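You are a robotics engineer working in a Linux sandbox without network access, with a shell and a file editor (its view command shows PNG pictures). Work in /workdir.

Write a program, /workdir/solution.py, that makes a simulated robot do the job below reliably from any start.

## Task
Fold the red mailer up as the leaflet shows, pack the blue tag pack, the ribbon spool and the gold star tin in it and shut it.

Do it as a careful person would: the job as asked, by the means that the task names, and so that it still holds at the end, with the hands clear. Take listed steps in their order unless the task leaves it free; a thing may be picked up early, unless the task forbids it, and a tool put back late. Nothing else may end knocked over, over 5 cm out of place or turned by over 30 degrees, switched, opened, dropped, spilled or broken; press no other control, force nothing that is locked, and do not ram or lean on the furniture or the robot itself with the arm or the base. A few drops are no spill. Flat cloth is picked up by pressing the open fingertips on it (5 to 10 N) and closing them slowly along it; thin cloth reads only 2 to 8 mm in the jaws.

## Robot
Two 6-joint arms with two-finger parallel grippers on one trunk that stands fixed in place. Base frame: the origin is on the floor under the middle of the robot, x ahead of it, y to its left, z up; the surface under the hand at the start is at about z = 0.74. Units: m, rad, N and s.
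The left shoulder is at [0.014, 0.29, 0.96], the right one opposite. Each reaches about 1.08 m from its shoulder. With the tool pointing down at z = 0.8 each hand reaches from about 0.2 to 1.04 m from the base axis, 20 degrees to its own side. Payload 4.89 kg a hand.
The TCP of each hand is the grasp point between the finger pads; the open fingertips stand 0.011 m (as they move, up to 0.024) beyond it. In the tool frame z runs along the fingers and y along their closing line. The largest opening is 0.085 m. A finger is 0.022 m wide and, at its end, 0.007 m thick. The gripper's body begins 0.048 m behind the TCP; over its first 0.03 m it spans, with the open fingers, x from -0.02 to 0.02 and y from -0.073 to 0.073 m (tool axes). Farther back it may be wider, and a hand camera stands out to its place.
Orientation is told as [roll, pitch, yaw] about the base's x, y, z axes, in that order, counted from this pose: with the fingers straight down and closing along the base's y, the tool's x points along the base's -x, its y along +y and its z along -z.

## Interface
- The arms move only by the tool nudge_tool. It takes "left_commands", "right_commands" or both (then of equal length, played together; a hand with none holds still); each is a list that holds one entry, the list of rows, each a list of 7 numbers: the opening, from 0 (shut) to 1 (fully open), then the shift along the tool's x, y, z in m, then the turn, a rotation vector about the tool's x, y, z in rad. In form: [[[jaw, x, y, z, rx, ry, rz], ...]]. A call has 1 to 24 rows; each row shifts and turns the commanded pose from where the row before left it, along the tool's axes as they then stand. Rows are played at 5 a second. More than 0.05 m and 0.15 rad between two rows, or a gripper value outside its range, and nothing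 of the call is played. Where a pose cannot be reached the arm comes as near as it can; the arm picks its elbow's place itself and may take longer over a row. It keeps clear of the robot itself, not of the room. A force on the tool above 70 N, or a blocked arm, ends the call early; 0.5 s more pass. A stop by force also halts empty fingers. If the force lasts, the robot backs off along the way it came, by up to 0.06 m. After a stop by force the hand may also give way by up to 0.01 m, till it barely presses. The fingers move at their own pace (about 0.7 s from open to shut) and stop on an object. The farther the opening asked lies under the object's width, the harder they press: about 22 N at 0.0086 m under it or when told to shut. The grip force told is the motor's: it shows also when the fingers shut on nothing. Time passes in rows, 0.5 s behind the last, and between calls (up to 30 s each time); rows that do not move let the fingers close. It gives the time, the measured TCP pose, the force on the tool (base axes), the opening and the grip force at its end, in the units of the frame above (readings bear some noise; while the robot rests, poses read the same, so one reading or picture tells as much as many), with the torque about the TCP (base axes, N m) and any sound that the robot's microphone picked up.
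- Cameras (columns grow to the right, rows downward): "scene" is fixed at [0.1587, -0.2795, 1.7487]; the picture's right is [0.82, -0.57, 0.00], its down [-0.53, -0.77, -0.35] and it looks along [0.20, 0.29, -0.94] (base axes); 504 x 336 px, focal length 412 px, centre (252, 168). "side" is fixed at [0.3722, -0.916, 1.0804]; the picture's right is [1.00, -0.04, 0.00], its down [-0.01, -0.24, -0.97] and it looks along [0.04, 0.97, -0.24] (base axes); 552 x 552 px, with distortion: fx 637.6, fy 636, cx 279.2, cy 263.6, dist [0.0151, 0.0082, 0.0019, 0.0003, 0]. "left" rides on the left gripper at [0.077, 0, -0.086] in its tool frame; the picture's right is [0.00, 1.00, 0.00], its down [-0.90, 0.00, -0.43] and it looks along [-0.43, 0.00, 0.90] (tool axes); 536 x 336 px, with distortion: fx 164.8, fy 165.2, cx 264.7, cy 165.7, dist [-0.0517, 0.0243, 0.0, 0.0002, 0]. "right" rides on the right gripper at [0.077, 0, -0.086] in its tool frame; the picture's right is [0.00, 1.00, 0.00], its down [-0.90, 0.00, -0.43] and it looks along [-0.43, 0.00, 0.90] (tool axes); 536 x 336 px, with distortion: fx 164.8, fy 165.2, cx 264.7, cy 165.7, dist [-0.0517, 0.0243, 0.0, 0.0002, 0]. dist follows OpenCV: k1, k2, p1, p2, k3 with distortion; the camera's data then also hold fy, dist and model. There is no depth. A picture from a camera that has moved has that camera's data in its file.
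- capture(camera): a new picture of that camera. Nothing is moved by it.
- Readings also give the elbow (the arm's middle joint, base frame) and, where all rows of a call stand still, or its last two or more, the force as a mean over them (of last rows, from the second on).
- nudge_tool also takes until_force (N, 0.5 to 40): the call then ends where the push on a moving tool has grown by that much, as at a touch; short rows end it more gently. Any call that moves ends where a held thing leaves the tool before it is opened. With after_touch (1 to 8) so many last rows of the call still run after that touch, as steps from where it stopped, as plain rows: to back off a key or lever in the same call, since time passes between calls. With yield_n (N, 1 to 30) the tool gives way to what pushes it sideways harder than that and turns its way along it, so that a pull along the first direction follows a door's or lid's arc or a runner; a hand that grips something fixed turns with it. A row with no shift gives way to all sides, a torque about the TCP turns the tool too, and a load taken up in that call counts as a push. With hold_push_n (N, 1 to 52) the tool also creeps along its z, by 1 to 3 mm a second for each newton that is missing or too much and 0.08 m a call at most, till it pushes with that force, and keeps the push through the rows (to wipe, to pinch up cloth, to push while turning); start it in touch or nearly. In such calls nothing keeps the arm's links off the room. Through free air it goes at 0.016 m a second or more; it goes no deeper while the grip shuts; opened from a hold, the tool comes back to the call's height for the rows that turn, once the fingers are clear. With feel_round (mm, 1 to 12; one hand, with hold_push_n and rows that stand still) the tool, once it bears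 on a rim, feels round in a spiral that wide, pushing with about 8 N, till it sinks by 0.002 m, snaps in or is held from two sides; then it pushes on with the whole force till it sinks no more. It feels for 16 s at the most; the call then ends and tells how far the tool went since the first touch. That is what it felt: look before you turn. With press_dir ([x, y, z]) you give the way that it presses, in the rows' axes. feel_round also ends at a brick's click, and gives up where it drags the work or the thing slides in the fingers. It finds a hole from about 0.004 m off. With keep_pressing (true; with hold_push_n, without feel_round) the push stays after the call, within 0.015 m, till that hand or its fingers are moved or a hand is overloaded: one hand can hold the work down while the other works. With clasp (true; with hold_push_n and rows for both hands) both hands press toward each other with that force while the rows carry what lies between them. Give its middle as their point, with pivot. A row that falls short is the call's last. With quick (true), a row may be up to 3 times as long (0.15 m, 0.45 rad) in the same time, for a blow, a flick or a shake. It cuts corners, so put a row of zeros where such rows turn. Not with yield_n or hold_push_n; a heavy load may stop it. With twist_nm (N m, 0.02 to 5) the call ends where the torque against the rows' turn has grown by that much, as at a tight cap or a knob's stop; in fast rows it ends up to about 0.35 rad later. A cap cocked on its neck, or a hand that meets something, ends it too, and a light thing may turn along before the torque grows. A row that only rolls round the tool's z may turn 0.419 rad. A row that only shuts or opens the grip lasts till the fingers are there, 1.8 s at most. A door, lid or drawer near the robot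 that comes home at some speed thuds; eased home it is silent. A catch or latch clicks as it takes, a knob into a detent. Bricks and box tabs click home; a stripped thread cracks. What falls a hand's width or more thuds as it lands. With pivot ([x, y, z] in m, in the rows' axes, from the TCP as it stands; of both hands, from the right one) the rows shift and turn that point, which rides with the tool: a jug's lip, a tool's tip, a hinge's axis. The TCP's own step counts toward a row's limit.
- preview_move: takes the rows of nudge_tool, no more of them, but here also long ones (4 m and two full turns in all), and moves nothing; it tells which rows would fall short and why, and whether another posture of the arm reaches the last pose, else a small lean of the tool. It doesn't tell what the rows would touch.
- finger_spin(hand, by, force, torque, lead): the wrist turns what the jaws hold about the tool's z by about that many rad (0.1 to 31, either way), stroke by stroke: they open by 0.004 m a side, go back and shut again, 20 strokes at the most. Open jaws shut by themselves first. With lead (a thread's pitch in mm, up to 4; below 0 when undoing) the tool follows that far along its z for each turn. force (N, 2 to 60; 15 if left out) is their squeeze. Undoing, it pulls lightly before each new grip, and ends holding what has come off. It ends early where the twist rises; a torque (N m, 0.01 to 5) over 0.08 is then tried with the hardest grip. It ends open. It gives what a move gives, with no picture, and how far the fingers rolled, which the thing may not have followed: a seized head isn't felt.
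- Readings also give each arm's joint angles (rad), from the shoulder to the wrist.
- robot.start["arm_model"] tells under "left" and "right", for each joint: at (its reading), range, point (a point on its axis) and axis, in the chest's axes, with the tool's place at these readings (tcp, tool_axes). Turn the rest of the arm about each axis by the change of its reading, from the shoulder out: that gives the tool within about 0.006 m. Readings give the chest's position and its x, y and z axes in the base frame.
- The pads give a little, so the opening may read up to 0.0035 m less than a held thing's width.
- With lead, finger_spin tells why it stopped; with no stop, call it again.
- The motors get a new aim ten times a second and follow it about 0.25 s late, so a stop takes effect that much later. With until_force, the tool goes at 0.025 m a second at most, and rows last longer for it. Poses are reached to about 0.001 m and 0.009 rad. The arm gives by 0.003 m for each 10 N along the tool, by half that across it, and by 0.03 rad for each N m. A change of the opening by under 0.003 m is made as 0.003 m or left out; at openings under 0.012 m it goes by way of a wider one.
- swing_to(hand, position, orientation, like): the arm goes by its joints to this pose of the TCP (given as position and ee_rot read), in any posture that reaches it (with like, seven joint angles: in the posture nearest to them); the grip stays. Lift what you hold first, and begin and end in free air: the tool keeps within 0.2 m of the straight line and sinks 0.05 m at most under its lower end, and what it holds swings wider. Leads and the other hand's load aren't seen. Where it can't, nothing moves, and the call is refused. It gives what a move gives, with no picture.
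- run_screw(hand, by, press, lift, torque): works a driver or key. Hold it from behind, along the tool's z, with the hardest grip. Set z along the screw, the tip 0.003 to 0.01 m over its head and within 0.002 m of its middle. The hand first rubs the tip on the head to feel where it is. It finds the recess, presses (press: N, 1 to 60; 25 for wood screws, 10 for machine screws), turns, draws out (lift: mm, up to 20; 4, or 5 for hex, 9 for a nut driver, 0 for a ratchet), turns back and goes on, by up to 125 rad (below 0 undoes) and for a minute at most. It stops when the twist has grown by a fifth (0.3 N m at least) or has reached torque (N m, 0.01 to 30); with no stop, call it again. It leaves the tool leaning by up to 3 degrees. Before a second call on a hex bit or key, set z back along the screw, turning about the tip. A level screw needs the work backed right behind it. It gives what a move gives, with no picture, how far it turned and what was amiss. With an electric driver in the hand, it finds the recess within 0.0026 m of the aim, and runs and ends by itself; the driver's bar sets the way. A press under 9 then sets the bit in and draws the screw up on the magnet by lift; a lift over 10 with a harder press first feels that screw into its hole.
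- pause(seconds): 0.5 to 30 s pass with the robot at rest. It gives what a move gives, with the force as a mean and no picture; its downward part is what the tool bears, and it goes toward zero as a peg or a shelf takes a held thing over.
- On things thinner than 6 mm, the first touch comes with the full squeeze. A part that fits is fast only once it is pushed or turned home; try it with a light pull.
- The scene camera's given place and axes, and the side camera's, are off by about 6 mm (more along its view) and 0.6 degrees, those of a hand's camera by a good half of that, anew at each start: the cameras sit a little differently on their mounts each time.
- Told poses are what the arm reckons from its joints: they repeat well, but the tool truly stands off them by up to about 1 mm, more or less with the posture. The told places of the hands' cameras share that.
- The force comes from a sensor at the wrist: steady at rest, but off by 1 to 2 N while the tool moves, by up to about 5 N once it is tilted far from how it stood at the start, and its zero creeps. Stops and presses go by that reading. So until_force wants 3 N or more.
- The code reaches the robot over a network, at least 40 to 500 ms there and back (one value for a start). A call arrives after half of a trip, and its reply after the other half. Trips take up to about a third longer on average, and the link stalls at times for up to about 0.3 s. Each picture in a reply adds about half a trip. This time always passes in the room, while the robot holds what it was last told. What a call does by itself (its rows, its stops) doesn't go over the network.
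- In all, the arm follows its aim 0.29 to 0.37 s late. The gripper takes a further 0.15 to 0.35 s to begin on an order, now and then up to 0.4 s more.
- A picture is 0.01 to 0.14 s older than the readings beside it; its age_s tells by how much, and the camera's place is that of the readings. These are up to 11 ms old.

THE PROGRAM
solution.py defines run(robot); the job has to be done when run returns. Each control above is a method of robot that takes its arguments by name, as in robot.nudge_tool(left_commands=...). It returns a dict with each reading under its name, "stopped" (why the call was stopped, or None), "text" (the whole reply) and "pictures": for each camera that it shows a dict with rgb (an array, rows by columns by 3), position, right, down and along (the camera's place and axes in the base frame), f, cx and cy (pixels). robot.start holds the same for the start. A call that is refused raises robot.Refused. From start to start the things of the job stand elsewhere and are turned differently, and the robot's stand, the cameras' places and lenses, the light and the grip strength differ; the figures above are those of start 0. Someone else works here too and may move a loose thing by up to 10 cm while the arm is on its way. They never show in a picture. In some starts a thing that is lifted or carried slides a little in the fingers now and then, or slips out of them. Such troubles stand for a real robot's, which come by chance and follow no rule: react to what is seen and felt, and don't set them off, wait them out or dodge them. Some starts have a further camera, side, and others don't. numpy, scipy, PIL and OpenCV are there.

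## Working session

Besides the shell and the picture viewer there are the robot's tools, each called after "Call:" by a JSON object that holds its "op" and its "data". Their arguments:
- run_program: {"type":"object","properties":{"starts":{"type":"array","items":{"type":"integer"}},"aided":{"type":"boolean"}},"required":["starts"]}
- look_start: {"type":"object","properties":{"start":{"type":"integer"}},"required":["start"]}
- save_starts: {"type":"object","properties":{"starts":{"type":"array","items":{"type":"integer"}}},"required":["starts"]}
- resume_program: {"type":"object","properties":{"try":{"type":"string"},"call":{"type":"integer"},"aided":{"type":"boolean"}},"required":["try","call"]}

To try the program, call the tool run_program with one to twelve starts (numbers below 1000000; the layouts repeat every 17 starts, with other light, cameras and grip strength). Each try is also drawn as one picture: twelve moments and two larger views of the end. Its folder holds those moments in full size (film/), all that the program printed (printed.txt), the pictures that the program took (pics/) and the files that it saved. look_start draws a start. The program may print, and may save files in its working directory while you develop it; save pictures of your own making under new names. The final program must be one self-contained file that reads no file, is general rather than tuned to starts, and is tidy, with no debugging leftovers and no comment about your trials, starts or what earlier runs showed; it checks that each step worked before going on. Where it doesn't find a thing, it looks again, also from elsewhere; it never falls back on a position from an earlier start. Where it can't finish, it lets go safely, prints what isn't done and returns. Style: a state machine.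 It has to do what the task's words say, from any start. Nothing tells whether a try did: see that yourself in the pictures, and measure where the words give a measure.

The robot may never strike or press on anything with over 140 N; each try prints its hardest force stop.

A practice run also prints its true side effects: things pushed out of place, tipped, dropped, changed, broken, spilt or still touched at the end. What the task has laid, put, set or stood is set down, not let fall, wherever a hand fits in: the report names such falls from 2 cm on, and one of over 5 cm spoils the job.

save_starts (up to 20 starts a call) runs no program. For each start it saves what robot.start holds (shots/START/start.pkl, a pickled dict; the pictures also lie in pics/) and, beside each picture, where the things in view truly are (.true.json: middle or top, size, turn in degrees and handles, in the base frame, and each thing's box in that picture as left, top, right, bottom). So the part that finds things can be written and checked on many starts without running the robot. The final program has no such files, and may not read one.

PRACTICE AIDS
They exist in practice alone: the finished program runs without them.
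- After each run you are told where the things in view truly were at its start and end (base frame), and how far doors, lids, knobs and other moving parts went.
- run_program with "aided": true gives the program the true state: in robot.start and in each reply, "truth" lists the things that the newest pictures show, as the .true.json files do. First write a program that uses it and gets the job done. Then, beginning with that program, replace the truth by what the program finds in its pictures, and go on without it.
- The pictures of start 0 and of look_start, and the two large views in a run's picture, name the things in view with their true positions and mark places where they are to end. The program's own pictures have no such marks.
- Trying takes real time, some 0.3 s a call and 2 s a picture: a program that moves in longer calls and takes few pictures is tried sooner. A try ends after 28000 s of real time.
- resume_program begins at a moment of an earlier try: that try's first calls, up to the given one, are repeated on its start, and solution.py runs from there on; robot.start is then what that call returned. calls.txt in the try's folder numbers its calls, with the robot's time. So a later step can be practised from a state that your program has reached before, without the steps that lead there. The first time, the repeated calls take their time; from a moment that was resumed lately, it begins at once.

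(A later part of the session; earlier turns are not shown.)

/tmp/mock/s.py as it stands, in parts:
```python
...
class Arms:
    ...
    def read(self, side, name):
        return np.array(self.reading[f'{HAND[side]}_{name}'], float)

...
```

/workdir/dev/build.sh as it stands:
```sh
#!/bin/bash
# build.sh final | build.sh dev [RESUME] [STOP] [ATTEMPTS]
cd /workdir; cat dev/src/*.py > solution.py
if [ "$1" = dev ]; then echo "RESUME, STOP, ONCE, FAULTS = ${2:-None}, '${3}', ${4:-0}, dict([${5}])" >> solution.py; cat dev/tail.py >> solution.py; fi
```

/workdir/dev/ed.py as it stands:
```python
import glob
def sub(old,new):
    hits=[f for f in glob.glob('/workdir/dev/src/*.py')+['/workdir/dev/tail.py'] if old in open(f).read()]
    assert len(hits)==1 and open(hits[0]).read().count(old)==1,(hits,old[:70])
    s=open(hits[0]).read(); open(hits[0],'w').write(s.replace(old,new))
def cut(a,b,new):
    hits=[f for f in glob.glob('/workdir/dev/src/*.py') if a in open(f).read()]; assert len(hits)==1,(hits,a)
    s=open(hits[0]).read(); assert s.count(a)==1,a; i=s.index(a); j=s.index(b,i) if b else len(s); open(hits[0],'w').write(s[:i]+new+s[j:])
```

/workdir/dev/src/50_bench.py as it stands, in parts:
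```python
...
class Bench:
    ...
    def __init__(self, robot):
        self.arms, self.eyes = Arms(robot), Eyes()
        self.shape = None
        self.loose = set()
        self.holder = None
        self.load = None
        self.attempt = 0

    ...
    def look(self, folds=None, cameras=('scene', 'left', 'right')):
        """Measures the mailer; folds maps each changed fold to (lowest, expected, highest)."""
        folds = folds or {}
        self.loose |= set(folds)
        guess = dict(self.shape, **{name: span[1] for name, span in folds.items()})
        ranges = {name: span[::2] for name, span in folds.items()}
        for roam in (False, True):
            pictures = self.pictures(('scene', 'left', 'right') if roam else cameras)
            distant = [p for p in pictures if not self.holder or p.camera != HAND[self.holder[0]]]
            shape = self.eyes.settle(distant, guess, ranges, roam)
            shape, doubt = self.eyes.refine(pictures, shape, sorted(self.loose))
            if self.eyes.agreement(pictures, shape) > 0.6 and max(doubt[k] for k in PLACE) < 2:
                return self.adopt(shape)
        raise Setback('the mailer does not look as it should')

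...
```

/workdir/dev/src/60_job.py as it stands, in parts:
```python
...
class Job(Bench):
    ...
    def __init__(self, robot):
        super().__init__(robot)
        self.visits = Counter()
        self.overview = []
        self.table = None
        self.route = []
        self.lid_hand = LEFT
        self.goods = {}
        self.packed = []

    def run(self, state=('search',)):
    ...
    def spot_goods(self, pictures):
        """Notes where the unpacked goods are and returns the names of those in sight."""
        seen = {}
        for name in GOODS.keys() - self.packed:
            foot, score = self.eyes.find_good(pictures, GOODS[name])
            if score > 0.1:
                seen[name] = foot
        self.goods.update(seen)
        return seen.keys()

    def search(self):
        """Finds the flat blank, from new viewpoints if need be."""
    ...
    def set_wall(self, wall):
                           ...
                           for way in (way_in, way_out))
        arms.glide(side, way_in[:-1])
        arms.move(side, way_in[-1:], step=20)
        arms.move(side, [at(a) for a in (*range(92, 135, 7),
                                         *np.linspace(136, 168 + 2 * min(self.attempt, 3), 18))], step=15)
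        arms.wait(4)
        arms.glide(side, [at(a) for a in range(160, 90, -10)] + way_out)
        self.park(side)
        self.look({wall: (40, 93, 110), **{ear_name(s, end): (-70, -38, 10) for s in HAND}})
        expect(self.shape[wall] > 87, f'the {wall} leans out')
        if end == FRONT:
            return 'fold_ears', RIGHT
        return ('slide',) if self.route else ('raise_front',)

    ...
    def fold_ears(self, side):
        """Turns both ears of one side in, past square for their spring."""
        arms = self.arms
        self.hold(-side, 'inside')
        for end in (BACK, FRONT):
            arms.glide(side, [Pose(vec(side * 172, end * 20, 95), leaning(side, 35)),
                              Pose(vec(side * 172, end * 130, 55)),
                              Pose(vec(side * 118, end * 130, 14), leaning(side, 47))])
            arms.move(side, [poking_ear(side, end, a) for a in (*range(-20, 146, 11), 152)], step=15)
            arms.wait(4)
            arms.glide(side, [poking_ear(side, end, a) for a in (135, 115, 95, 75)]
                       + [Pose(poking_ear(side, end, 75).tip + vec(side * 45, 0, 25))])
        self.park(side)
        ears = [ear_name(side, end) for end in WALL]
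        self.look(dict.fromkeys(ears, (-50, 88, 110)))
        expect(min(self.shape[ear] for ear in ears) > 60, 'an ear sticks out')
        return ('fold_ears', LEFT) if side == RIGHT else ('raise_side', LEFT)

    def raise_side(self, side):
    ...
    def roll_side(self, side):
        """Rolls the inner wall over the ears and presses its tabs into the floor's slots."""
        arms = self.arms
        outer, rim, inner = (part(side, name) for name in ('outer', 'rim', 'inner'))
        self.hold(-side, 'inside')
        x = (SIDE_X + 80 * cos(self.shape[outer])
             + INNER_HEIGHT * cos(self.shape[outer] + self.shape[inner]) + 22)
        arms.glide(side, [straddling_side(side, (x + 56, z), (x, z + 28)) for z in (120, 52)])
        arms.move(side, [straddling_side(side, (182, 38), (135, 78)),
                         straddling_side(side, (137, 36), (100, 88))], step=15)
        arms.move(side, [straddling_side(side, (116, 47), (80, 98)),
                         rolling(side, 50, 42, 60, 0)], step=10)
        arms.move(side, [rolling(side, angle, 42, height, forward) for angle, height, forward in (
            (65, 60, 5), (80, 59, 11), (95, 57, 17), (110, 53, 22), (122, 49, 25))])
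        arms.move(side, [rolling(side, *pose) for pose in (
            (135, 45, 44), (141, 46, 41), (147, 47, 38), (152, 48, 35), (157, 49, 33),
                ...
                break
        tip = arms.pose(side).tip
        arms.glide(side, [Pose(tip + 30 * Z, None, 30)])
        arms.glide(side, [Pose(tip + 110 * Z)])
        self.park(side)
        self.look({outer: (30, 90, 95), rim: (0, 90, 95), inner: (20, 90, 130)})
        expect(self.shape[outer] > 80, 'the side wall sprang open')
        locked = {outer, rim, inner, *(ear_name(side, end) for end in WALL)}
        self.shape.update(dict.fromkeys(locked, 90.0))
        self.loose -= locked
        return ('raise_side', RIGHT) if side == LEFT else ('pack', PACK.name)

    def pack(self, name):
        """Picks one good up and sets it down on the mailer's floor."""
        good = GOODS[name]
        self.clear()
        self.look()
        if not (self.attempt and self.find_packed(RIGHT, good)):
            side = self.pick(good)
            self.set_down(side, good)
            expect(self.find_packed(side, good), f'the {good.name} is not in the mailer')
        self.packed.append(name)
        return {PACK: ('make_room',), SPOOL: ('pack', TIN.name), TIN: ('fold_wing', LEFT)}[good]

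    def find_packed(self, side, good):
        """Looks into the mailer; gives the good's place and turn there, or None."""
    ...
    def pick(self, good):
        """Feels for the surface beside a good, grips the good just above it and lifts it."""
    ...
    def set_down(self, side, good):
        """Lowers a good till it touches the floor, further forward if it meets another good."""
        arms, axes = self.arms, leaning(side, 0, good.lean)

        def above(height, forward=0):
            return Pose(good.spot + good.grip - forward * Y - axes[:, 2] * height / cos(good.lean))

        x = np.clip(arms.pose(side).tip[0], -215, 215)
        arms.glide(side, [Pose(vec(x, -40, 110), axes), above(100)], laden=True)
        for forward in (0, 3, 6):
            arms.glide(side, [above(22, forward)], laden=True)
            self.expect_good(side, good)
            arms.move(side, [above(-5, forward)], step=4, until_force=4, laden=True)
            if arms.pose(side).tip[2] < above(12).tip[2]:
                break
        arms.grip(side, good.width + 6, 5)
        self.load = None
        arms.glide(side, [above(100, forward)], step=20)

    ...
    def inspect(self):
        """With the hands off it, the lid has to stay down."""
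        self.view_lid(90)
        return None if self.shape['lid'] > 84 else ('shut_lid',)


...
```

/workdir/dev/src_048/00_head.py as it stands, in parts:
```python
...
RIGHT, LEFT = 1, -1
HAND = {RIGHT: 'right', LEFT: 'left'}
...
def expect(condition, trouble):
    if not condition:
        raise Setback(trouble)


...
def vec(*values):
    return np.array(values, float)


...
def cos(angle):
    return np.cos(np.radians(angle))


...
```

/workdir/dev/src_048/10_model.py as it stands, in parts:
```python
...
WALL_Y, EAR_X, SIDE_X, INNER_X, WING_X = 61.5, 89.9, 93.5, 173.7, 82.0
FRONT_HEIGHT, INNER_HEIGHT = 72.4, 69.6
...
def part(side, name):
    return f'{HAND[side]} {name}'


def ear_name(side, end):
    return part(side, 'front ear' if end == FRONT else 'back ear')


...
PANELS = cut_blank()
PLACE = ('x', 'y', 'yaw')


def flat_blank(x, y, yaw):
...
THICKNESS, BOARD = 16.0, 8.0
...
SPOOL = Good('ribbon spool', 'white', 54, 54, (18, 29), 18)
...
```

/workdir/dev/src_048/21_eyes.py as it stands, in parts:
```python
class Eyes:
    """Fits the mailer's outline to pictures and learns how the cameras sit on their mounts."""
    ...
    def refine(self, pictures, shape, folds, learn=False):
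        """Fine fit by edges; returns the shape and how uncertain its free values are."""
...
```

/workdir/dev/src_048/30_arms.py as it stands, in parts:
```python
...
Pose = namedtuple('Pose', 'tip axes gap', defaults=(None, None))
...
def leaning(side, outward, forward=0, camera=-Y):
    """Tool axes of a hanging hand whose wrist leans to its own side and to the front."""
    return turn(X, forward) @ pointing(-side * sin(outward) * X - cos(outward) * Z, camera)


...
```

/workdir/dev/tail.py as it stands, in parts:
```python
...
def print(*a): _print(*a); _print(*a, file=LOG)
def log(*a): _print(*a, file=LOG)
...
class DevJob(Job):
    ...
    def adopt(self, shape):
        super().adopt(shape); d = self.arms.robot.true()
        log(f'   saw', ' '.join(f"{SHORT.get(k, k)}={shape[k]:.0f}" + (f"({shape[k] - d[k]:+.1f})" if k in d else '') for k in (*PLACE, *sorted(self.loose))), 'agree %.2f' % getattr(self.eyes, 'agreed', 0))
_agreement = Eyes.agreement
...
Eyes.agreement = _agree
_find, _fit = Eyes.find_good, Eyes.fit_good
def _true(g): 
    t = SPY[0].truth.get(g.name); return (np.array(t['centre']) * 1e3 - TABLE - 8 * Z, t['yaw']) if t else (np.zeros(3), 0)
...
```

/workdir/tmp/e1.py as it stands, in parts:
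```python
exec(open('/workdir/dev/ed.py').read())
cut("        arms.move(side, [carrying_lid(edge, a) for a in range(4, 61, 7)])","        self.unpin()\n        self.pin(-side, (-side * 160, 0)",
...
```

Call:
{"op": "resume_program", "data": {"try": "049_start223", "call": 326, "aided": true}}

```text
start 223: the program ran to its end; ended at 779 s after 34 calls; force stops 0; side effects: none; picture: runs/056_start223/film.png
truly, at the start (base frame, m): red mailer middle [0.338, 0.142, 0.741], turned -96.0 degrees; blue tag pack middle [0.492, -0.188, 0.756], turned -92.0 degrees; red mailer inside top [0.342, 0.141, 0.743], turned -96.0 degrees; ribbon spool middle [0.313, -0.181, 0.756], turned -92.0 degrees; gold star tin middle [0.402, -0.184, 0.756], turned -92.0 degrees; red mailer left lid wing middle [0.543, 0.23, 0.741], turned to 0.0 degrees (shut 90.0, open 0.0); mailer leaflet middle [0.798, 0.071, 0.873], turned -94.0 degrees; red mailer tuck flap middle [0.623, 0.112, 0.741], turned to -0.0 degrees (shut 90.0, open 0.0); red mailer lid middle [0.531, 0.121, 0.741], turned to -0.0 degrees (shut 90.0, open 0.0); goods board middle [0.402, -0.184, 0.744], turned -92.0 degrees; red mailer left back ear middle [0.446, 0.249, 0.741], turned to 0.0 degrees (shut 90.0, open 0.0); red mailer back wall middle [0.435, 0.131, 0.741], turned to -0.0 degrees (shut 90.0, open 0.0); advent wreath leaflet middle [0.634, -0.7, 0.833], turned -90.0 degrees; red mailer left inner wall middle [0.359, 0.35, 0.741], turned to 0.0 degrees (shut 90.0, open 0.0); red mailer left wall top middle [0.355, 0.311, 0.741], turned to 0.0 degrees (shut 90.0, open 0.0); red mailer left outer wall middle [0.351, 0.271, 0.741], turned to 0.0 degrees (shut 90.0, open 0.0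)
truly, at the end (base frame, m): red mailer left wall top middle [0.527, 0.267, 0.814], turned to 92.9 degrees (shut 90.0, open 0.0); red mailer right wall top middle [0.513, 0.087, 0.814], turned to 92.3 degrees (shut 90.0, open 0.0); red mailer left outer wall middle [0.527, 0.27, 0.778], turned to 89.6 degrees (shut 90.0, open 0.0); red mailer right outer wall middle [0.513, 0.084, 0.778], turned to 89.6 degrees (shut 90.0, open 0.0); red mailer left lid wing middle [0.527, 0.256, 0.785], turned to 95.9 degrees (shut 90.0, open 0.0); red mailer right lid wing middle [0.515, 0.099, 0.785], turned to 98.2 degrees (shut 90.0, open 0.0); red mailer left inner wall middle [0.527, 0.263, 0.778], turned to 86.6 degrees (shut 90.0, open 0.0); red mailer right inner wall middle [0.514, 0.091, 0.778], turned to 87.2 degrees (shut 90.0, open 0.0); red mailer lid middle [0.52, 0.177, 0.812], turned to 91.2 degrees (shut 90.0, open 0.0); red mailer front wall middle [0.458, 0.181, 0.778], turned to 89.3 degrees (shut 90.0, open 0.0); red mailer tuck flap middle [0.461, 0.181, 0.777], turned to 88.5 degrees (shut 90.0, open 0.0); red mailer back wall middle [0.581, 0.172, 0.778], turned to 91.0 degrees (shut 90.0, open 0.0); goods board middle [0.402, -0.184, 0.744], turned -92.0 degrees; mailer leaflet middle [0.798, 0.071, 0.873], turned -94.0 degrees
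truly, parts that move: red mailer left lid wing turns from 90 (shut) to 0 (open) degrees: 0 at the start, 0 to 95.9 on the way, 95.9 at the end; red mailer tuck flap turns from 90 (shut) to 0 (open) degrees: -0 at the start, -0 to 113.3 on the way, 88.5 at the end; red mailer lid turns from 90 (shut) to 0 (open) degrees: -0 at the start, -0 to 91.2 on the way, 91.2 at the end; red mailer left back ear turns from 90 (shut) to 0 (open) degrees: 0 at the start, 0 to 0 on the way, 0 at the end; red mailer back wall turns from 90 (shut) to 0 (open) degrees: -0 at the start, -0 to 91 on the way, 91 at the end; red mailer left inner wall turns from 90 (shut) to 0 (open) degrees: 0 at the start, 0 to 86.6 on the way, 86.6 at the end; red mailer left wall top turns from 90 (shut) to 0 (open) degrees: 0 at the start, 0 to 92.9 on the way, 92.9 at the end; red mailer left outer wall turns from 90 (shut) to 0 (open) degrees: 0 at the start, 0 to 89.9 on the way, 89.6 at the end
shut lid
  setback: injected fault
shut lid
inspect
The mailer is folded, packed and shut.
```

```bash
cd /workdir && cut -c1-170 runs/056_start223/log.txt | grep -E "saw|tuck_flap|shut_lid|===" 
```

```text
=== ('shut_lid',) after call 326
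#327 tuck_flap:1535 t696 r(9.8,73.0,249.8) w53.9 >> F=90 B=90 tk=44 Rw=98 Rbe=90 Rfe=90 Ro=90 Rt=92 Ri=87 Lw=96 Lbe=90 Lfe=90 Lo=90 Lt=93 Li=86 x=520 y=177 yaw=-94 pack(-
#328 tuck_flap:1538 t700 r(10.2,3.6,171.8) F(0,-1,3) w40.9 >> B=91 lid=21 tk=104
#329 tuck_flap:1540 t705 r(10.6,-29.0,104.4) F(2,-1,4) w43.1 injected fault >> lid=64 tk=113
=== ('shut_lid',) after call 334
   saw x=519(-0.7) y=177(-0.3) yaw=-94(-0.2) B=91(+0.5) tk=107(+1.5) F=89(-0.7) Lw=105(+8.6) lid=61(-0.8) Rw=110(+11.6) agree 0.92
   saw x=519(-1.0) y=177(+0.4) yaw=-94(-0.3) B=91(+0.6) tk=107(+1.5) F=88(-1.7) Lw=91(-4.9) lid=62(-0.4) Rw=110(+11.6) agree 0.95
#347 shut_lid:1558 t742 r(10.9,-35.3,163.8) w55.5 
#348 shut_lid:1559 t748 r(9.4,-60.9,79.4) F(0,3,8) w62.3 >> lid=91 tk=88
#349 shut_lid:1560 t757 l(-97.0,-13.3,72.7) F(0,-4,34) r(9.4,-60.9,79.3) F(0,3,8) w62.3 
#350 shut_lid:1562 t759 r(109.8,-62.5,175.0) w60.5 
=== ('inspect',) after call 350
   saw x=520(-0.4) y=177(-0.4) yaw=-94(-0.3) B=92(+0.6) tk=90(+1.1) F=89(-0.6) Lw=67(-28.5) lid=86(-4.8) Rw=134(+36.1) agree 0.91
```

```bash
cd /workdir && python3 - <<'E'
exec(open('/workdir/dev/ed.py').read())
sub("self.shape['lid'] > 84","self.shape['lid'] > 83")
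E
cp -r dev/src dev/src_056; dev/build.sh dev None 'fold_wing' 4 "(('raise_side',2),6),(('roll_side',4),3),(('set_down',1),3),(('set_down',8),'open'),(('fold_ears',2),8),(('set_wall',7),12)"
```

```text
(no output)
```

Call:
{"op": "run_program", "data": {"starts": [224], "aided": true}}

```text
start 224: the program ran to its end; ended at 749 s after 370 calls; force stops 1, the hardest at 70 N; side effects: ribbon spool was dropped, not set down; ribbon spool was let fall 10 cm into its place; picture: runs/057_start224/film.png
truly, at the start (base frame, m): red mailer middle [0.382, 0.091, 0.741], turned -62.0 degrees; blue tag pack middle [0.529, -0.259, 0.756], turned -92.0 degrees; red mailer inside top [0.385, 0.093, 0.743], turned -62.0 degrees; ribbon spool middle [0.349, -0.253, 0.756], turned -92.0 degrees; gold star tin middle [0.439, -0.256, 0.756], turned -92.0 degrees; red mailer right lid wing middle [0.605, 0.087, 0.741], turned to 0.0 degrees (shut 90.0, open 0.0); red mailer lid middle [0.553, 0.184, 0.741], turned to -0.0 degrees (shut 90.0, open 0.0); red mailer right back ear middle [0.523, 0.034, 0.741], turned to 0.0 degrees (shut 90.0, open 0.0); red mailer back wall middle [0.468, 0.138, 0.741], turned to -0.0 degrees (shut 90.0, open 0.0); red mailer tuck flap middle [0.635, 0.227, 0.741], turned to -0.0 degrees (shut 90.0, open 0.0); red mailer right outer wall middle [0.444, -0.023, 0.741], turned to 0.0 degrees (shut 90.0, open 0.0); red mailer left lid wing middle [0.502, 0.28, 0.741], turned to 0.0 degrees (shut 90.0, open 0.0); red mailer left back ear middle [0.411, 0.241, 0.741], turned to 0.0 degrees (shut 90.0, open 0.0); red mailer right wall top middle [0.462, -0.058, 0.741], turned to 0.0 degrees (shut 90.0, open 0.0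); red mailer right inner wall middle [0.481, -0.093, 0.741], turned to 0.0 degrees (shut 90.0, open 0.0); goods board middle [0.439, -0.256, 0.744], turned -92.0 degrees
truly, at the end (base frame, m): red mailer middle [0.603, 0.085, 0.741], turned -93.0 degrees; blue tag pack middle [0.607, 0.129, 0.751], turned -2.0 degrees; red mailer inside top [0.607, 0.085, 0.743], turned -93.0 degrees; ribbon spool middle [0.599, 0.066, 0.751], turned -68.0 degrees; gold star tin middle [0.566, 0.067, 0.765], turned -92.0 degrees; red mailer lid middle [0.666, 0.082, 0.874], turned to 0.1 degrees (shut 90.0, open 0.0); red mailer tuck flap middle [0.658, 0.082, 0.966], turned to 16.0 degrees (shut 90.0, open 0.0); red mailer right wall top middle [0.598, -0.005, 0.814], turned to 93.5 degrees (shut 90.0, open 0.0); red mailer front wall middle [0.541, 0.088, 0.778], turned to 89.2 degrees (shut 90.0, open 0.0); red mailer left wall top middle [0.608, 0.175, 0.814], turned to 93.6 degrees (shut 90.0, open 0.0); red mailer back wall middle [0.665, 0.082, 0.778], turned to 89.3 degrees (shut 90.0, open 0.0); red mailer right lid wing middle [0.66, -0.028, 0.875], turned to 0.1 degrees (shut 90.0, open 0.0); red mailer right inner wall middle [0.598, -0.001, 0.778], turned to 86.0 degrees (shut 90.0, open 0.0); red mailer left lid wing middle [0.671, 0.191, 0.875], turned to 0.0 degrees (shut 90.0, open 0.0); red mailer right front ear middle [0.564, -0.003, 0.777], turned to 89.5 degrees (shut 90.0, open 0.0); red mailer left inner wall middle [0.607, 0.171, 0.778], turned to 85.8 degrees (shut 90.0, open 0.0)
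truly, parts that move: red mailer right lid wing turns from 90 (shut) to 0 (open) degrees: 0 at the start, 0 to 0.1 on the way, 0.1 at the end; red mailer lid turns from 90 (shut) to 0 (open) degrees: -0 at the start, -0 to 7.8 on the way, 0.1 at the end; red mailer right back ear turns from 90 (shut) to 0 (open) degrees: 0 at the start, -73.6 to 151.9 on the way, 89.5 at the end; red mailer back wall turns from 90 (shut) to 0 (open) degrees: -0 at the start, -0 to 161.1 on the way, 89.3 at the end; red mailer tuck flap turns from 90 (shut) to 0 (open) degrees: -0 at the start, -6.7 to 80.1 on the way, 16 at the end; red mailer right outer wall turns from 90 (shut) to 0 (open) degrees: 0 at the start, -1.3 to 90.5 on the way, 89.6 at the end; red mailer left lid wing turns from 90 (shut) to 0 (open) degrees: 0 at the start, 0 to 0 on the way, 0 at the end; red mailer left back ear turns from 90 (shut) to 0 (open) degrees: 0 at the start, -73.6 to 152.2 on the way, 89.5 at the end
search
survey
raise lid
set wall back wall
raise front
set wall front wall
  setback: injected fault
set wall front wall
fold ears right
  setback: injected fault
fold ears right
fold ears left
raise side left
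  setback: injected fault
raise side left
  setback: stopped in row 3 (right hand): the force on the tool passed its limit at 70 N (the readings are from after the stop); the commanded pose is now the measured one
raise side left
roll side left
  setback: injected fault
roll side left
raise side right
roll side right
pack blue tag pack
  setback: injected fault
pack blue tag pack
make room
make room
pack ribbon spool
  setback: injected fault
pack ribbon spool
pack gold star tin
fold wing left
The mailer is folded, packed and shut.
```

```bash
cd /workdir && awk '/=== \(.raise_side., -1\)/{n++} /=== \(.raise_side., 1\)/{exit} n>=1' runs/057_start224/log.txt | cut -c1-210 | sed -n '8,75p'
```

```text
#155 push_up:958 t361 l(-163.5,-17.1,51.8) w42.3 >> Lo=9 Lt=12 Li=52
#156 take_edge:964 t364 l(-178.7,-17.4,47.5) F(8,-0,0) w3.2 >> Li=57 y=82
#157 raise_side:1268 t366 l(-145.9,-17.5,94.6) w2.9 injected fault >> Lo=51 Lt=4 Li=32
  setback: injected fault
#158 withdraw:988 t368 l(-145.7,-17.5,95.1) w19.1 >> Lo=45 Li=36
#159 withdraw:991 t370 l(-148.7,-18.1,149.9) w18.8 >> Li=28
#160 park:849 t372 l(-169.5,-49.3,200.5) 
#161 unpin:868 t374 r(48.2,-8.5,23.4) 
#162 park:849 t378 r(170.0,-50.2,199.9) >> Lo=19 Lt=1
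raise side left
=== ('raise_side', -1) after call 162
   saw x=601(+0.9) y=81(-0.7) yaw=-93(-0.2) B=86(+0.6) tk=18(+1.0) F=75(-12.1) Lbe=93(+5.2) Lfe=81(-9.5) Li=28(+0.3) Lo=19(+0.1) Rbe=91(+3.3) Rfe=112(+22.7) agree 0.93
#166 hold:891 t384 r(46.1,-7.5,39.5) 
#167 pin:854 t385 r(46.2,-7.8,8.2) 
#168 pin:855 t387 r(46.0,-7.5,5.0) F(3,-6,28) 
   saw x=601(+0.5) y=81(-0.7) yaw=-93(-0.2) B=86(+0.1) tk=19(+1.8) F=75(-12.0) Lbe=95(+6.8) Lfe=71(-19.4) Li=28(+0.5) Lo=18(-0.3) Rbe=108(+19.7) Rfe=124(+35.6) agree 0.76
#171 raise_side:1264 t390 l(-235.7,-19.9,99.7) w26.1 
#172 push_up:958 t394 l(-162.9,-17.8,52.1) w43.2 >> Lt=8 Li=48
#173 take_edge:964 t396 l(-177.0,-18.3,46.6) F(13,0,0) w3.2 >> Li=51 y=86
#174 raise_side:1268 t400 l(-98.9,-17.9,112.4) F(-2,-0,-6) w2.9 >> Ro=4 Lo=85 Lt=-4 Li=6
#175 raise_side:1270 t401 l(-99.0,-17.7,112.0) w23.2 stopped in row 3 (right hand): the force on the tool passed its limit at 70 N (the readings are from after the stop); the commanded pose is now the me >> Ro=
  setback: stopped in row 3 (right hand): the force on the tool passed its limit at 70 N (the readings are from after the stop); the commanded pose is now the measured one
#176 withdraw:988 t403 l(-98.9,-17.5,112.1) w39.1 >> Lo=69
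#177 withdraw:991 t405 l(-98.3,-18.0,166.7) w39.1 >> Li=24
#178 park:849 t407 l(-170.2,-49.9,200.4) 
#179 unpin:868 t409 r(45.0,-6.7,36.5) 
#180 park:849 t413 r(169.9,-49.1,200.3) >> Lo=39
raise side left
=== ('raise_side', -1) after call 180
   saw x=601(+0.0) y=83(-1.0) yaw=-93(+0.4) B=86(+0.5) tk=18(+0.9) F=75(-11.6) Lbe=98(+9.3) Lfe=64(-26.0) Li=26(+1.4) Lo=39(+0.1) Rbe=91(+3.4) Rfe=133(+43.9) agree 0.91
#184 hold:891 t419 r(46.0,-8.9,39.3) 
#185 pin:854 t420 r(46.3,-8.1,7.9) 
#186 pin:855 t422 r(46.2,-8.0,5.0) F(4,-7,30) 
   saw x=601(-0.4) y=83(-1.1) yaw=-93(+0.4) B=86(+0.1) tk=18(+1.1) F=75(-11.6) Lbe=100(+12.1) Lfe=59(-30.8) Li=26(+1.6) Lo=39(-0.4) Rbe=108(+19.7) Rfe=140(+51.2) agree 0.73
roll side left
=== ('roll_side', -1) after call 188
#189 roll_side:1285 t425 l(-235.3,-0.9,66.4) w62.9 
#190 roll_side:1286 t428 l(-118.2,0.1,61.2) F(-4,-4,4) w62.9 >> Lo=86
#191 roll_side:1288 t431 l(-78.6,0.2,84.8) F(-4,-4,4) w60.0 >> Lbe=90 Lo=90 Lt=8 Li=40
#192 roll_side:1290 t433 l(-74.4,6.4,79.5) F(-2,-2,4) w57.1 injected fault >> Lt=13 Li=55
  setback: injected fault
#193 withdraw:988 t434 l(-73.3,6.7,77.2) F(-4,-3,3) w73.7 
#194 withdraw:991 t436 l(-101.9,1.6,121.1) F(-3,-3,2) w73.7 >> Lbe=88 Lo=63 Lt=1 Li=30
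#195 park:849 t439 l(-169.8,-50.8,199.8) 
#196 unpin:868 t440 r(45.6,-8.0,23.5) 
#197 park:849 t444 r(169.2,-50.4,200.3) >> Lo=49
roll side left
=== ('roll_side', -1) after call 197
#198 hold:891 t448 r(45.9,-8.2,40.8) 
#199 pin:854 t450 r(46.1,-7.2,7.2) 
#200 pin:855 t451 r(46.0,-6.9,4.9) F(3,-7,30) 
   saw x=601(+0.0) y=83(-0.7) yaw=-93(+0.3) B=86(+0.0) tk=19(+1.6) F=75(-12.2) Lbe=101(+12.7) Lfe=54(-36.5) Li=29(+0.4) Lo=50(+0.8) Rbe=110(+22.2) Rfe=140(+51.7) agree 0.75
#203 roll_side:1285 t455 l(-208.1,0.3,66.6) w63.2 
#204 roll_side:1286 t457 l(-118.8,0.4,61.2) F(-3,-4,3) w63.2 >> Lo=85
#205 roll_side:1288 t460 l(-79.3,0.3,84.3) F(-4,-4,3) w60.0 >> Lbe=90 Lo=90 Lt=7 Li=42
#206 roll_side:1290 t462 l(-75.7,19.8,59.7) F(-2,-0,2) w43.2 >> Lt=12 Li=106
#207 roll_side:1292 t465 l(-85.3,20.3,31.2) w19.1 LEFT >> Lt=38 Li=129
#208 roll_side:1292 t467 l(-85.5,20.3,31.0) F(3,-0,1) w18.3 
#209 roll_side:1295 t468 l(-88.8,19.4,21.3) F(3,0,2) w14.8 >> Lt=50 Li=125
#210 roll_side:1298 t471 l(-89.3,19.3,16.3) F(1,1,14) w14.5 >> Lt=58 Li=118
#211 roll_side:1300 t473 l(-90.7,19.3,15.8) F(-3,-3,14) w9.6 >> Lt=63 Li=116
#212 roll_side:1301 t475 l(-90.6,19.6,15.0) F(-4,-5,43) w9.6 >> Lt=69 Li=111
#213 roll_side:1302 t478 l(-89.6,19.0,12.2) F(-0,-5,45) w17.1 !heard: click, click >> Lt=95 Li=86
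#214 roll_side:1306 t480 l(-90.4,19.4,22.9) w30.4 
#215 roll_side:1307 t482 l(-89.9,18.3,122.2) w30.4 
#216 park:849 t484 l(-169.3,-50.1,200.6) 
   saw x=601(+0.1) y=83(-0.9) yaw=-93(+0.5) B=88(+0.2) tk=20(+2.5) F=75(-13.1) Lbe=81(-8.5) Lfe=77(-12.1) Li=91(+4.9) Lo=89(-0.9) Lt=79(-14.4) Rbe=108(+20.3) Rfe=147(+58.4) agree 0.69
raise side right
```

```bash
cd /workdir && awk '/=== \(.pack., .gold/,0' runs/057_start224/log.txt | cut -c1-210 | tail -14
```

```text
#360 set_down:1482 t734 r(17.6,-25.5,108.0) w49.9 >> tin(17,-27,112)
#361 set_down:1484 t735 r(18.2,-25.0,30.0) w49.9 >> tin(18,-26,33)
#362 set_down:1486 t737 r(18.2,-25.0,23.7) F(-0,0,2) w49.9 TOUCH >> tin(18,-26,27)
#363 set_down:1484 t738 r(17.8,-28.2,28.8) w49.9 >> tin(18,-30,32)
#364 set_down:1486 t740 r(18.0,-28.3,23.9) w49.9 TOUCH >> tin(18,-30,27)
#365 set_down:1484 t741 r(18.5,-31.2,28.9) w49.9 >> tin(19,-32,32 tilt1)
#366 set_down:1486 t742 r(18.7,-31.3,23.6) F(0,0,2) w49.9 TOUCH >> tin(19,-33,27 tilt1)
#367 set_down:1489 t744 r(18.6,-31.3,21.9) w56.8 >> tin(19,-37,25 tilt38)
#368 set_down:1491 t747 r(16.7,-30.8,106.3) w56.8 
#369 find_packed:1330 t749 r(1.1,-19.8,134.3) w85.3 
   find gold score 0.29 err [ 3. -1.] ['right']
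   fit gold err [  4.9  -1.3 -14. ] 
fold wing left
The mailer is folded, packed and shut.
```

```bash
cd /workdir && grep -E "saw|===|fault" runs/057_start224/log.txt | sed -n '10,32p' | cut -c1-170; cat > /tmp/s.py <<'E'
import re,glob
for r in sorted(glob.glob('/workdir/runs/04[5-9]_start*')+glob.glob('/workdir/runs/0[5-9][0-9]_start*')+glob.glob('/workdir/runs/1*')):
    out=[];cur=[]
    try: L=open(r+'/log.txt').read().split('\n')
    except: continue
    for l in L:
        if l.startswith('==='): 
            if cur and (max(max(abs(a-b) for a,b in zip(c[1],cur[0][1])) for c in cur)>2.5 or any(c[2] for c in cur)): out.append(cur)
            cur=[]; g=re.search(r"'pack', '\w+ (?:\w+ )?(\w+)'",l); g=g and g[1]
        m=re.search(r'(pick|set_down):\d+ t\d+ [lr]\(([-\d.,]+)\).* w([\d.]+).*>>.* %s\(([-\d,]+)( tilt\d+)?'%g,l) if l.startswith('#') and 'g' in dir() and g else None
        if m and (float(m[3])<55.5):
            a=list(map(float,m[2].split(','))); b=list(map(float,m[4].split(',')))
            cur.append((g,[round(y-x) for x,y in zip(a,b)],m[5] if m[5] and int(m[5][5:])>3 else ''))
    for c in out: print(r[-12:],c[0][0],[(x[1],x[2]) if x[2] else x[1] for x in c])
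E
python3 /tmp/s.py | cut -c1-200; grep -c thud runs/04[5-9]*/log.txt | grep -v ':0'
```

```text
   saw x=591(-0.4) y=79(-0.7) yaw=-95(+0.3) B=98(+0.8) tk=20(+3.0) Lbe=-39(+34.8) Rbe=-37(-0.1) agree 0.91
=== ('raise_front',) after call 54
   saw x=591(+0.4) y=79(-1.2) yaw=-95(-0.0) B=87(+0.3) tk=19(+1.5) Lbe=-39(-1.8) Rbe=-38(-1.1) agree 0.89
   saw x=595(-0.6) y=80(-1.5) yaw=-94(+0.1) B=87(+0.5) tk=20(+2.3) F=49(+0.2) Lbe=-39(-2.2) Rbe=-38(-1.0) agree 0.84
=== ('set_wall', 'front wall') after call 73
   saw x=595(-0.6) y=80(-0.5) yaw=-94(+0.1) B=87(+0.5) tk=18(+0.9) F=49(-0.1) Lbe=-41(-4.1) Rbe=-38(-0.9) agree 0.85
#81 set_wall:1205 t181 r(170.5,-150.0,150.3) injected fault 
  setback: injected fault
=== ('set_wall', 'front wall') after call 84
   saw x=596(-0.3) y=81(-0.2) yaw=-94(+0.1) B=87(+0.5) tk=18(+1.0) F=49(+0.1) Lbe=-41(-3.7) Rbe=-38(-0.9) agree 0.84
   saw x=598(+0.1) y=81(-0.3) yaw=-93(-0.4) B=87(+0.6) tk=20(+2.3) F=94(-0.7) Lbe=-37(+0.7) Lfe=-37(+3.5) Rbe=-38(-0.6) Rfe=-2(+38.3) agree 0.86
=== ('fold_ears', 1) after call 98
   saw x=598(+0.0) y=80(-0.9) yaw=-93(-0.5) B=87(+0.6) tk=18(+1.0) F=89(+0.4) Lbe=-37(+0.5) Lfe=-40(+0.1) Rbe=-38(-1.0) Rfe=-2(+38.9) agree 0.76
#107 fold_ears:1246 t240 r(131.2,48.1,13.0) injected fault >> Rbe=35
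  setback: injected fault
=== ('fold_ears', 1) after call 112
   saw x=598(+0.4) y=80(-0.7) yaw=-94(+0.5) B=89(+0.7) tk=18(+0.4) F=90(+1.3) Lbe=-37(+0.2) Lfe=-41(-0.0) Rbe=-35(-39.8) Rfe=-1(+39.2) agree 0.72
   saw x=599(-0.4) y=79(-1.7) yaw=-94(+0.3) B=86(+0.7) tk=19(+2.2) F=85(-0.6) Lbe=-36(+0.8) Lfe=-40(+0.2) Rbe=91(+2.5) Rfe=90(+1.4) agree 0.71
=== ('fold_ears', -1) after call 129
   saw x=599(-0.2) y=81(-0.3) yaw=-94(+0.4) B=86(+0.2) tk=19(+1.8) F=86(-0.3) Lbe=-39(-2.2) Lfe=-40(+0.4) Rbe=104(+16.3) Rfe=95(+6.5) agree 0.89
   saw x=599(+0.4) y=81(+0.1) yaw=-94(+0.5) B=86(+0.3) tk=21(+3.2) F=87(-0.4) Lbe=96(+7.9) Lfe=89(-1.2) Rbe=107(+18.7) Rfe=96(+6.6) agree 0.82
=== ('raise_side', -1) after call 148
#157 raise_side:1268 t366 l(-145.9,-17.5,94.6) w2.9 injected fault >> Lo=51 Lt=4 Li=32
045_start119 pack [[359, -94, 11], [-1, 2, 3], [1, 1, 2], [1, 2, 2]]
045_start119 spool [[392, -269, 10], [-1, 3, 1], [0, 3, 1], [0, 2, 1]]
045_start119 tin [[375, -181, 12], [376, -181, 12], [0, 1, 4], [0, 1, 4], [0, 1, 4]]
045_start121 pack [[374, -5, 11], [-1, 1, 3], [1, 0, 3], [1, 0, 3]]
045_start121 spool [[383, -186, 8], [0, 0, 0], [0, 1, 1], [0, 2, 0]]
045_start121 tin [[381, -99, 12], [0, -1, 4], [0, -1, 4], [0, -1, 4]]
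045_start125 pack [[484, -183, 13], [486, -183, 12], [0, 0, 4], [0, 0, 5], [-1, 1, 4]]
045_start125 spool [[315, -238, 8], [0, 0, 1], [1, 1, 0], [0, 1, 0]]
045_start125 tin [[369, -215, 13], [0, 0, 5], [0, 0, 5], [0, 0, 5]]
046_start122 pack [[341, -48, 12], [0, 0, 4], [-1, 0, 4], [0, 0, 4]]
046_start122 spool [[350, -226, 8], [1, 0, 0], [0, 1, 0], [0, 1, 0]]
046_start122 tin [[348, -137, 12], [-1, 1, 4], [1, 0, 4], [0, 0, 4]]
046_start123 pack [[347, -132, 11], [0, 0, 4], [0, 0, 3], [0, 0, 3]]
046_start123 spool [[376, -308, 10], [-1, 1, 2], [1, 2, 2], [0, 1, 2]]
046_start126 pack [[349, -38, 12], [0, 0, 4], [1, 0, 4], [0, 0, 4]]
046_start126 spool [[381, -217, 10], [380, -216, 10], [0, 2, 2], [0, 1, 1], [0, 2, 2]]
046_start126 tin [[365, -127, 13], [0, 2, 5], [-1, 2, 4], [0, 1, 5]]
046_start149 pack [[528, -67, 11], [528, -68, 10], [0, 0, 3], [0, 0, 3], [-1, 1, 3]]
046_start149 spool [[353, -103, 8], [352, -103, 8], [0, 1, 1], [0, 2, 1], [0, 2, 0]]
046_start149 tin [[441, -86, 13], [442, -87, 14], [0, 1, 5], [0, 1, 6], [-1, 0, 5]]
048_start204 spool [[2, -1, 1], [0, 3, 1], [0, 2, 2], [0, 3, 1]]
048_start215 spool [[1, 1, 0], [1, 0, -3], [0, 0, -3], [0, 0, -3]]
048_start220 pack [[0, 1, 4], [0, -1, 5], [0, -2, 4], [0, -1, 4], [0, -1, 4]]
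049_start215 pack [[0, 0, -1], [0, 1, -4], [0, 0, -4], [0, 0, -4]]
057_start224 pack [[-1, -1, 3], [1, -1, 3], [0, -2, -4], [0, -2, -3]]
runs/048_start205/log.txt:1
```

```bash
cd /workdir && cat > /tmp/e.py <<'E'
exec(open('/workdir/dev/ed.py').read())
sub("""PLACE = ('x', 'y', 'yaw')
""","""PLACE = ('x', 'y', 'yaw')
SPRINGY = ('back wall', 'front wall', 'flap')
""")
sub("        self.loose = set()\n","")
sub("""        self.loose |= set(folds)
        guess = dict(self.shape, **{name: span[1] for name, span in folds.items()})
""","""        guess = dict(self.shape, **{name: span[1] for name, span in folds.items()})
        free = sorted({*folds, *(name for name in SPRINGY if guess[name])})
""")
sub("self.eyes.refine(pictures, shape, sorted(self.loose))","self.eyes.refine(pictures, shape, free)")
sub("""        self.look({wall: (40, 93, 110), **{ear_name(s, end): (-70, -38, 10) for s in HAND}})
""","""        self.shape.update({ear_name(half, end): -38.0 for half in HAND})
        self.look({wall: (40, 93, 110)})
""")
sub("""'an ear sticks out')
""","""'an ear sticks out')
        self.shape.update(dict.fromkeys(ears, 88.0))
""")
sub("""        outer, rim, inner = (part(side, name) for name in ('outer', 'rim', 'inner'))
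""","""        outer, rim, inner = (part(side, name) for name in ('outer', 'rim', 'inner'))
        if self.attempt:
            self.look({outer: (10, 45, 95), rim: (0, 0, 60), inner: (0, 30, 130)})
""")
sub("""        x = (SIDE_X + 80 * cos(self.shape[outer])
             + INNER_HEIGHT * cos(self.shape[outer] + self.shape[inner]) + 22)
""","""        x = (SIDE_X + 80 * cos(self.shape[outer]) + 22
             + INNER_HEIGHT * cos(self.shape[outer] + self.shape[rim] + self.shape[inner]))
""")
sub("""        self.shape.update(dict.fromkeys(locked, 90.0))
        self.loose -= locked
""","""        self.shape.update(dict.fromkeys(locked, 90.0))
""")
sub("        self.packed = []\n","        self.packed = {}\n")
sub("""        if not (self.attempt and self.find_packed(RIGHT, good)):
            side = self.pick(good)
            self.set_down(side, good)
            expect(self.find_packed(side, good), f'the {good.name} is not in the mailer')
        self.packed.append(name)
""","""        found = self.attempt and self.find_packed(RIGHT, good)
        if not found:
            side = self.pick(good)
            self.set_down(side, good)
            found = self.find_packed(side, good)
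            expect(found, f'the {good.name} is not in the mailer')
        self.packed[name] = found
""")
sub("GOODS.keys() - self.packed:","GOODS.keys() - self.packed.keys():")
sub("""        arms, axes = self.arms, leaning(side, 0, good.lean)

        def above(height, forward=0):
            return Pose(good.spot + good.grip""","""        arms, axes, spot = self.arms, leaning(side, 0, good.lean), good.spot
        if SPOOL.name in self.packed:
            x, y, _ = self.packed[SPOOL.name]
            if np.hypot(x - spot[0], y - spot[1]) < 45:
                spot = vec(np.clip(x, -20, 20), np.clip(y, -25, 0), spot[2] + THICKNESS)

        def above(height, forward=0):
            return Pose(spot + good.grip""")
sub('''"""Lowers a good till it touches the floor, further forward if it meets another good."""''',
    '''"""Lowers a good till it touches: at its spot, a little further forward if it meets
        another good, or on top of the spool if that has ended up in the way."""''')
sub("for k in (*PLACE, *sorted(self.loose))), 'agree","for k in (*PLACE, *getattr(self.eyes, 'free', ()))), 'agree")
sub("_find, _fit = Eyes.find_good, Eyes.fit_good\n","""_refine = Eyes.refine
def _refinew(self, p, shape, folds, **k): self.free = folds; return _refine(self, p, shape, folds, **k)
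Eyes.refine = _refinew
_find, _fit = Eyes.find_good, Eyes.fit_good
""")
E
python3 /tmp/e.py; grep -n loose dev/src/* dev/tail.py; cat dev/smoke.py | head -30; cat dev/sum.py
```

```text
# runs solution.py against the mock with frozen start pictures and checks switched off: catches plain Python errors
import sys,runpy; sys.path.insert(0,'/workdir/dev')
from mock import *
class Mk(Mock):
    def capture(s,camera): return {'stopped':None,'text':'','truth':s.truth,'pictures':{camera:s.start['pictures'][camera]}}
    def preview_move(s,**kw): return {'text':''}
os.makedirs('/tmp/mock',exist_ok=True); os.chdir('/tmp/mock')
src=open('/workdir/solution.py').read().replace("    if not condition:\n","    if False:\n").replace("raise Setback('the mailer does not look as it should')","self.adopt(guess)").replace("return self.adopt(shape)","return self.adopt(guess)")
src=src.replace('if score > 0.1 and abs(x) < SIDE_X and abs(y) < WALL_Y:\n','x,y=(-47 if self.attempt else -16),4\n        if True:\n')
open('s.py','w').write(src); runpy.run_path('s.py')['run'](Mk(8))
# sum.py RUN : one line per start with the key true values after each state, plus anomalies
import sys,glob,re
KEY={'raise_lid':['B','tk'],'set_wall':['F','B'],'raise_front':['F','B'],'fold_ears':['sbe','sfe','F','B'],'raise_side':['so','si'],'square_walls':['F','B'],
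 'roll_side':['st','si'],'pack':['g'],'make_room':['pack'],'fold_wing':['sw'],'bend_flap':['tk'],'shut_lid':['lid'],'inspect':['lid','tk','F','B','Lw','Rw','pack','spool','tin']}
for run in sys.argv[1:]:
  for f in sorted(glob.glob(f'/workdir/runs/{run}*/log.txt')):
    T={};out=[];st=None;notes=[];fmax=(0,'');t=0;amin=1;emax=0
    def close():
        if st:
            s='R' if st[1:]==(1,) else 'L'
            ks=[(st[1].split()[-1] if k=='g' else s+k[1:] if k[0]=='s' and k!='spool' else k) for k in KEY.get(st[0],[])]
            if ks: out.append(' '.join(f'{k}={T.get(k,0)}' for k in ks))
    for l in open(f):
        l=l.rstrip()
        m=re.match(r'=== (\(.*\)) after call (\d+)',l)
        if m: close(); st=eval(m[1]); call=m[2]; continue
        if '>>' in l:
            c=l.split('>>')[1]; T.update(re.findall(r'(\w+)=(-?\d+)',c)); T.update(re.findall(r'(\w+)(\([^)]*\))',c))
        m=re.search(r' t(\d+) ',l)
        if m: t=m[1]
        for a in re.findall(r'F\(([^)]*)\)',l):
            v=sum(float(x)**2 for x in a.split(','))**.5
            if v>fmax[0]: fmax=(round(v),l.split()[1])
        if 'saw' in l:
            amin=min(amin,float(l.split()[-1])); emax=max([emax]+[abs(float(e)) for e in re.findall(r' [xy]=-?\d+\(([^)]*)\)',l)])
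        if 'setback' in l or 'Not done' in l or 'could not' in l: notes.append(f'{st}@{call}: {l.strip()[:200]}')
        elif re.search(r'heard: (?!click)|out of reach',l) or re.search(r'find \w+ score (0.0|0.1[0-2]|-)',l) and st[0] in('pack','make_room'): notes.append(l.strip()[:160])
    close()
    print(f.split('/')[-2],f't={t} Fmax={fmax} agree>={amin} poserr<={emax}\n   ',' | '.join(out))
    for n in notes[:int(__import__('os').environ.get('N',8))]: print('    !',n)
```

```bash
cd /workdir && dev/build.sh dev None '' 0 '' && OMP_NUM_THREADS=1 timeout 500 python3 dev/smoke.py 2>&1 | tail -4
```

```text
bend flap
shut lid
inspect
The mailer is folded, packed and shut.
```

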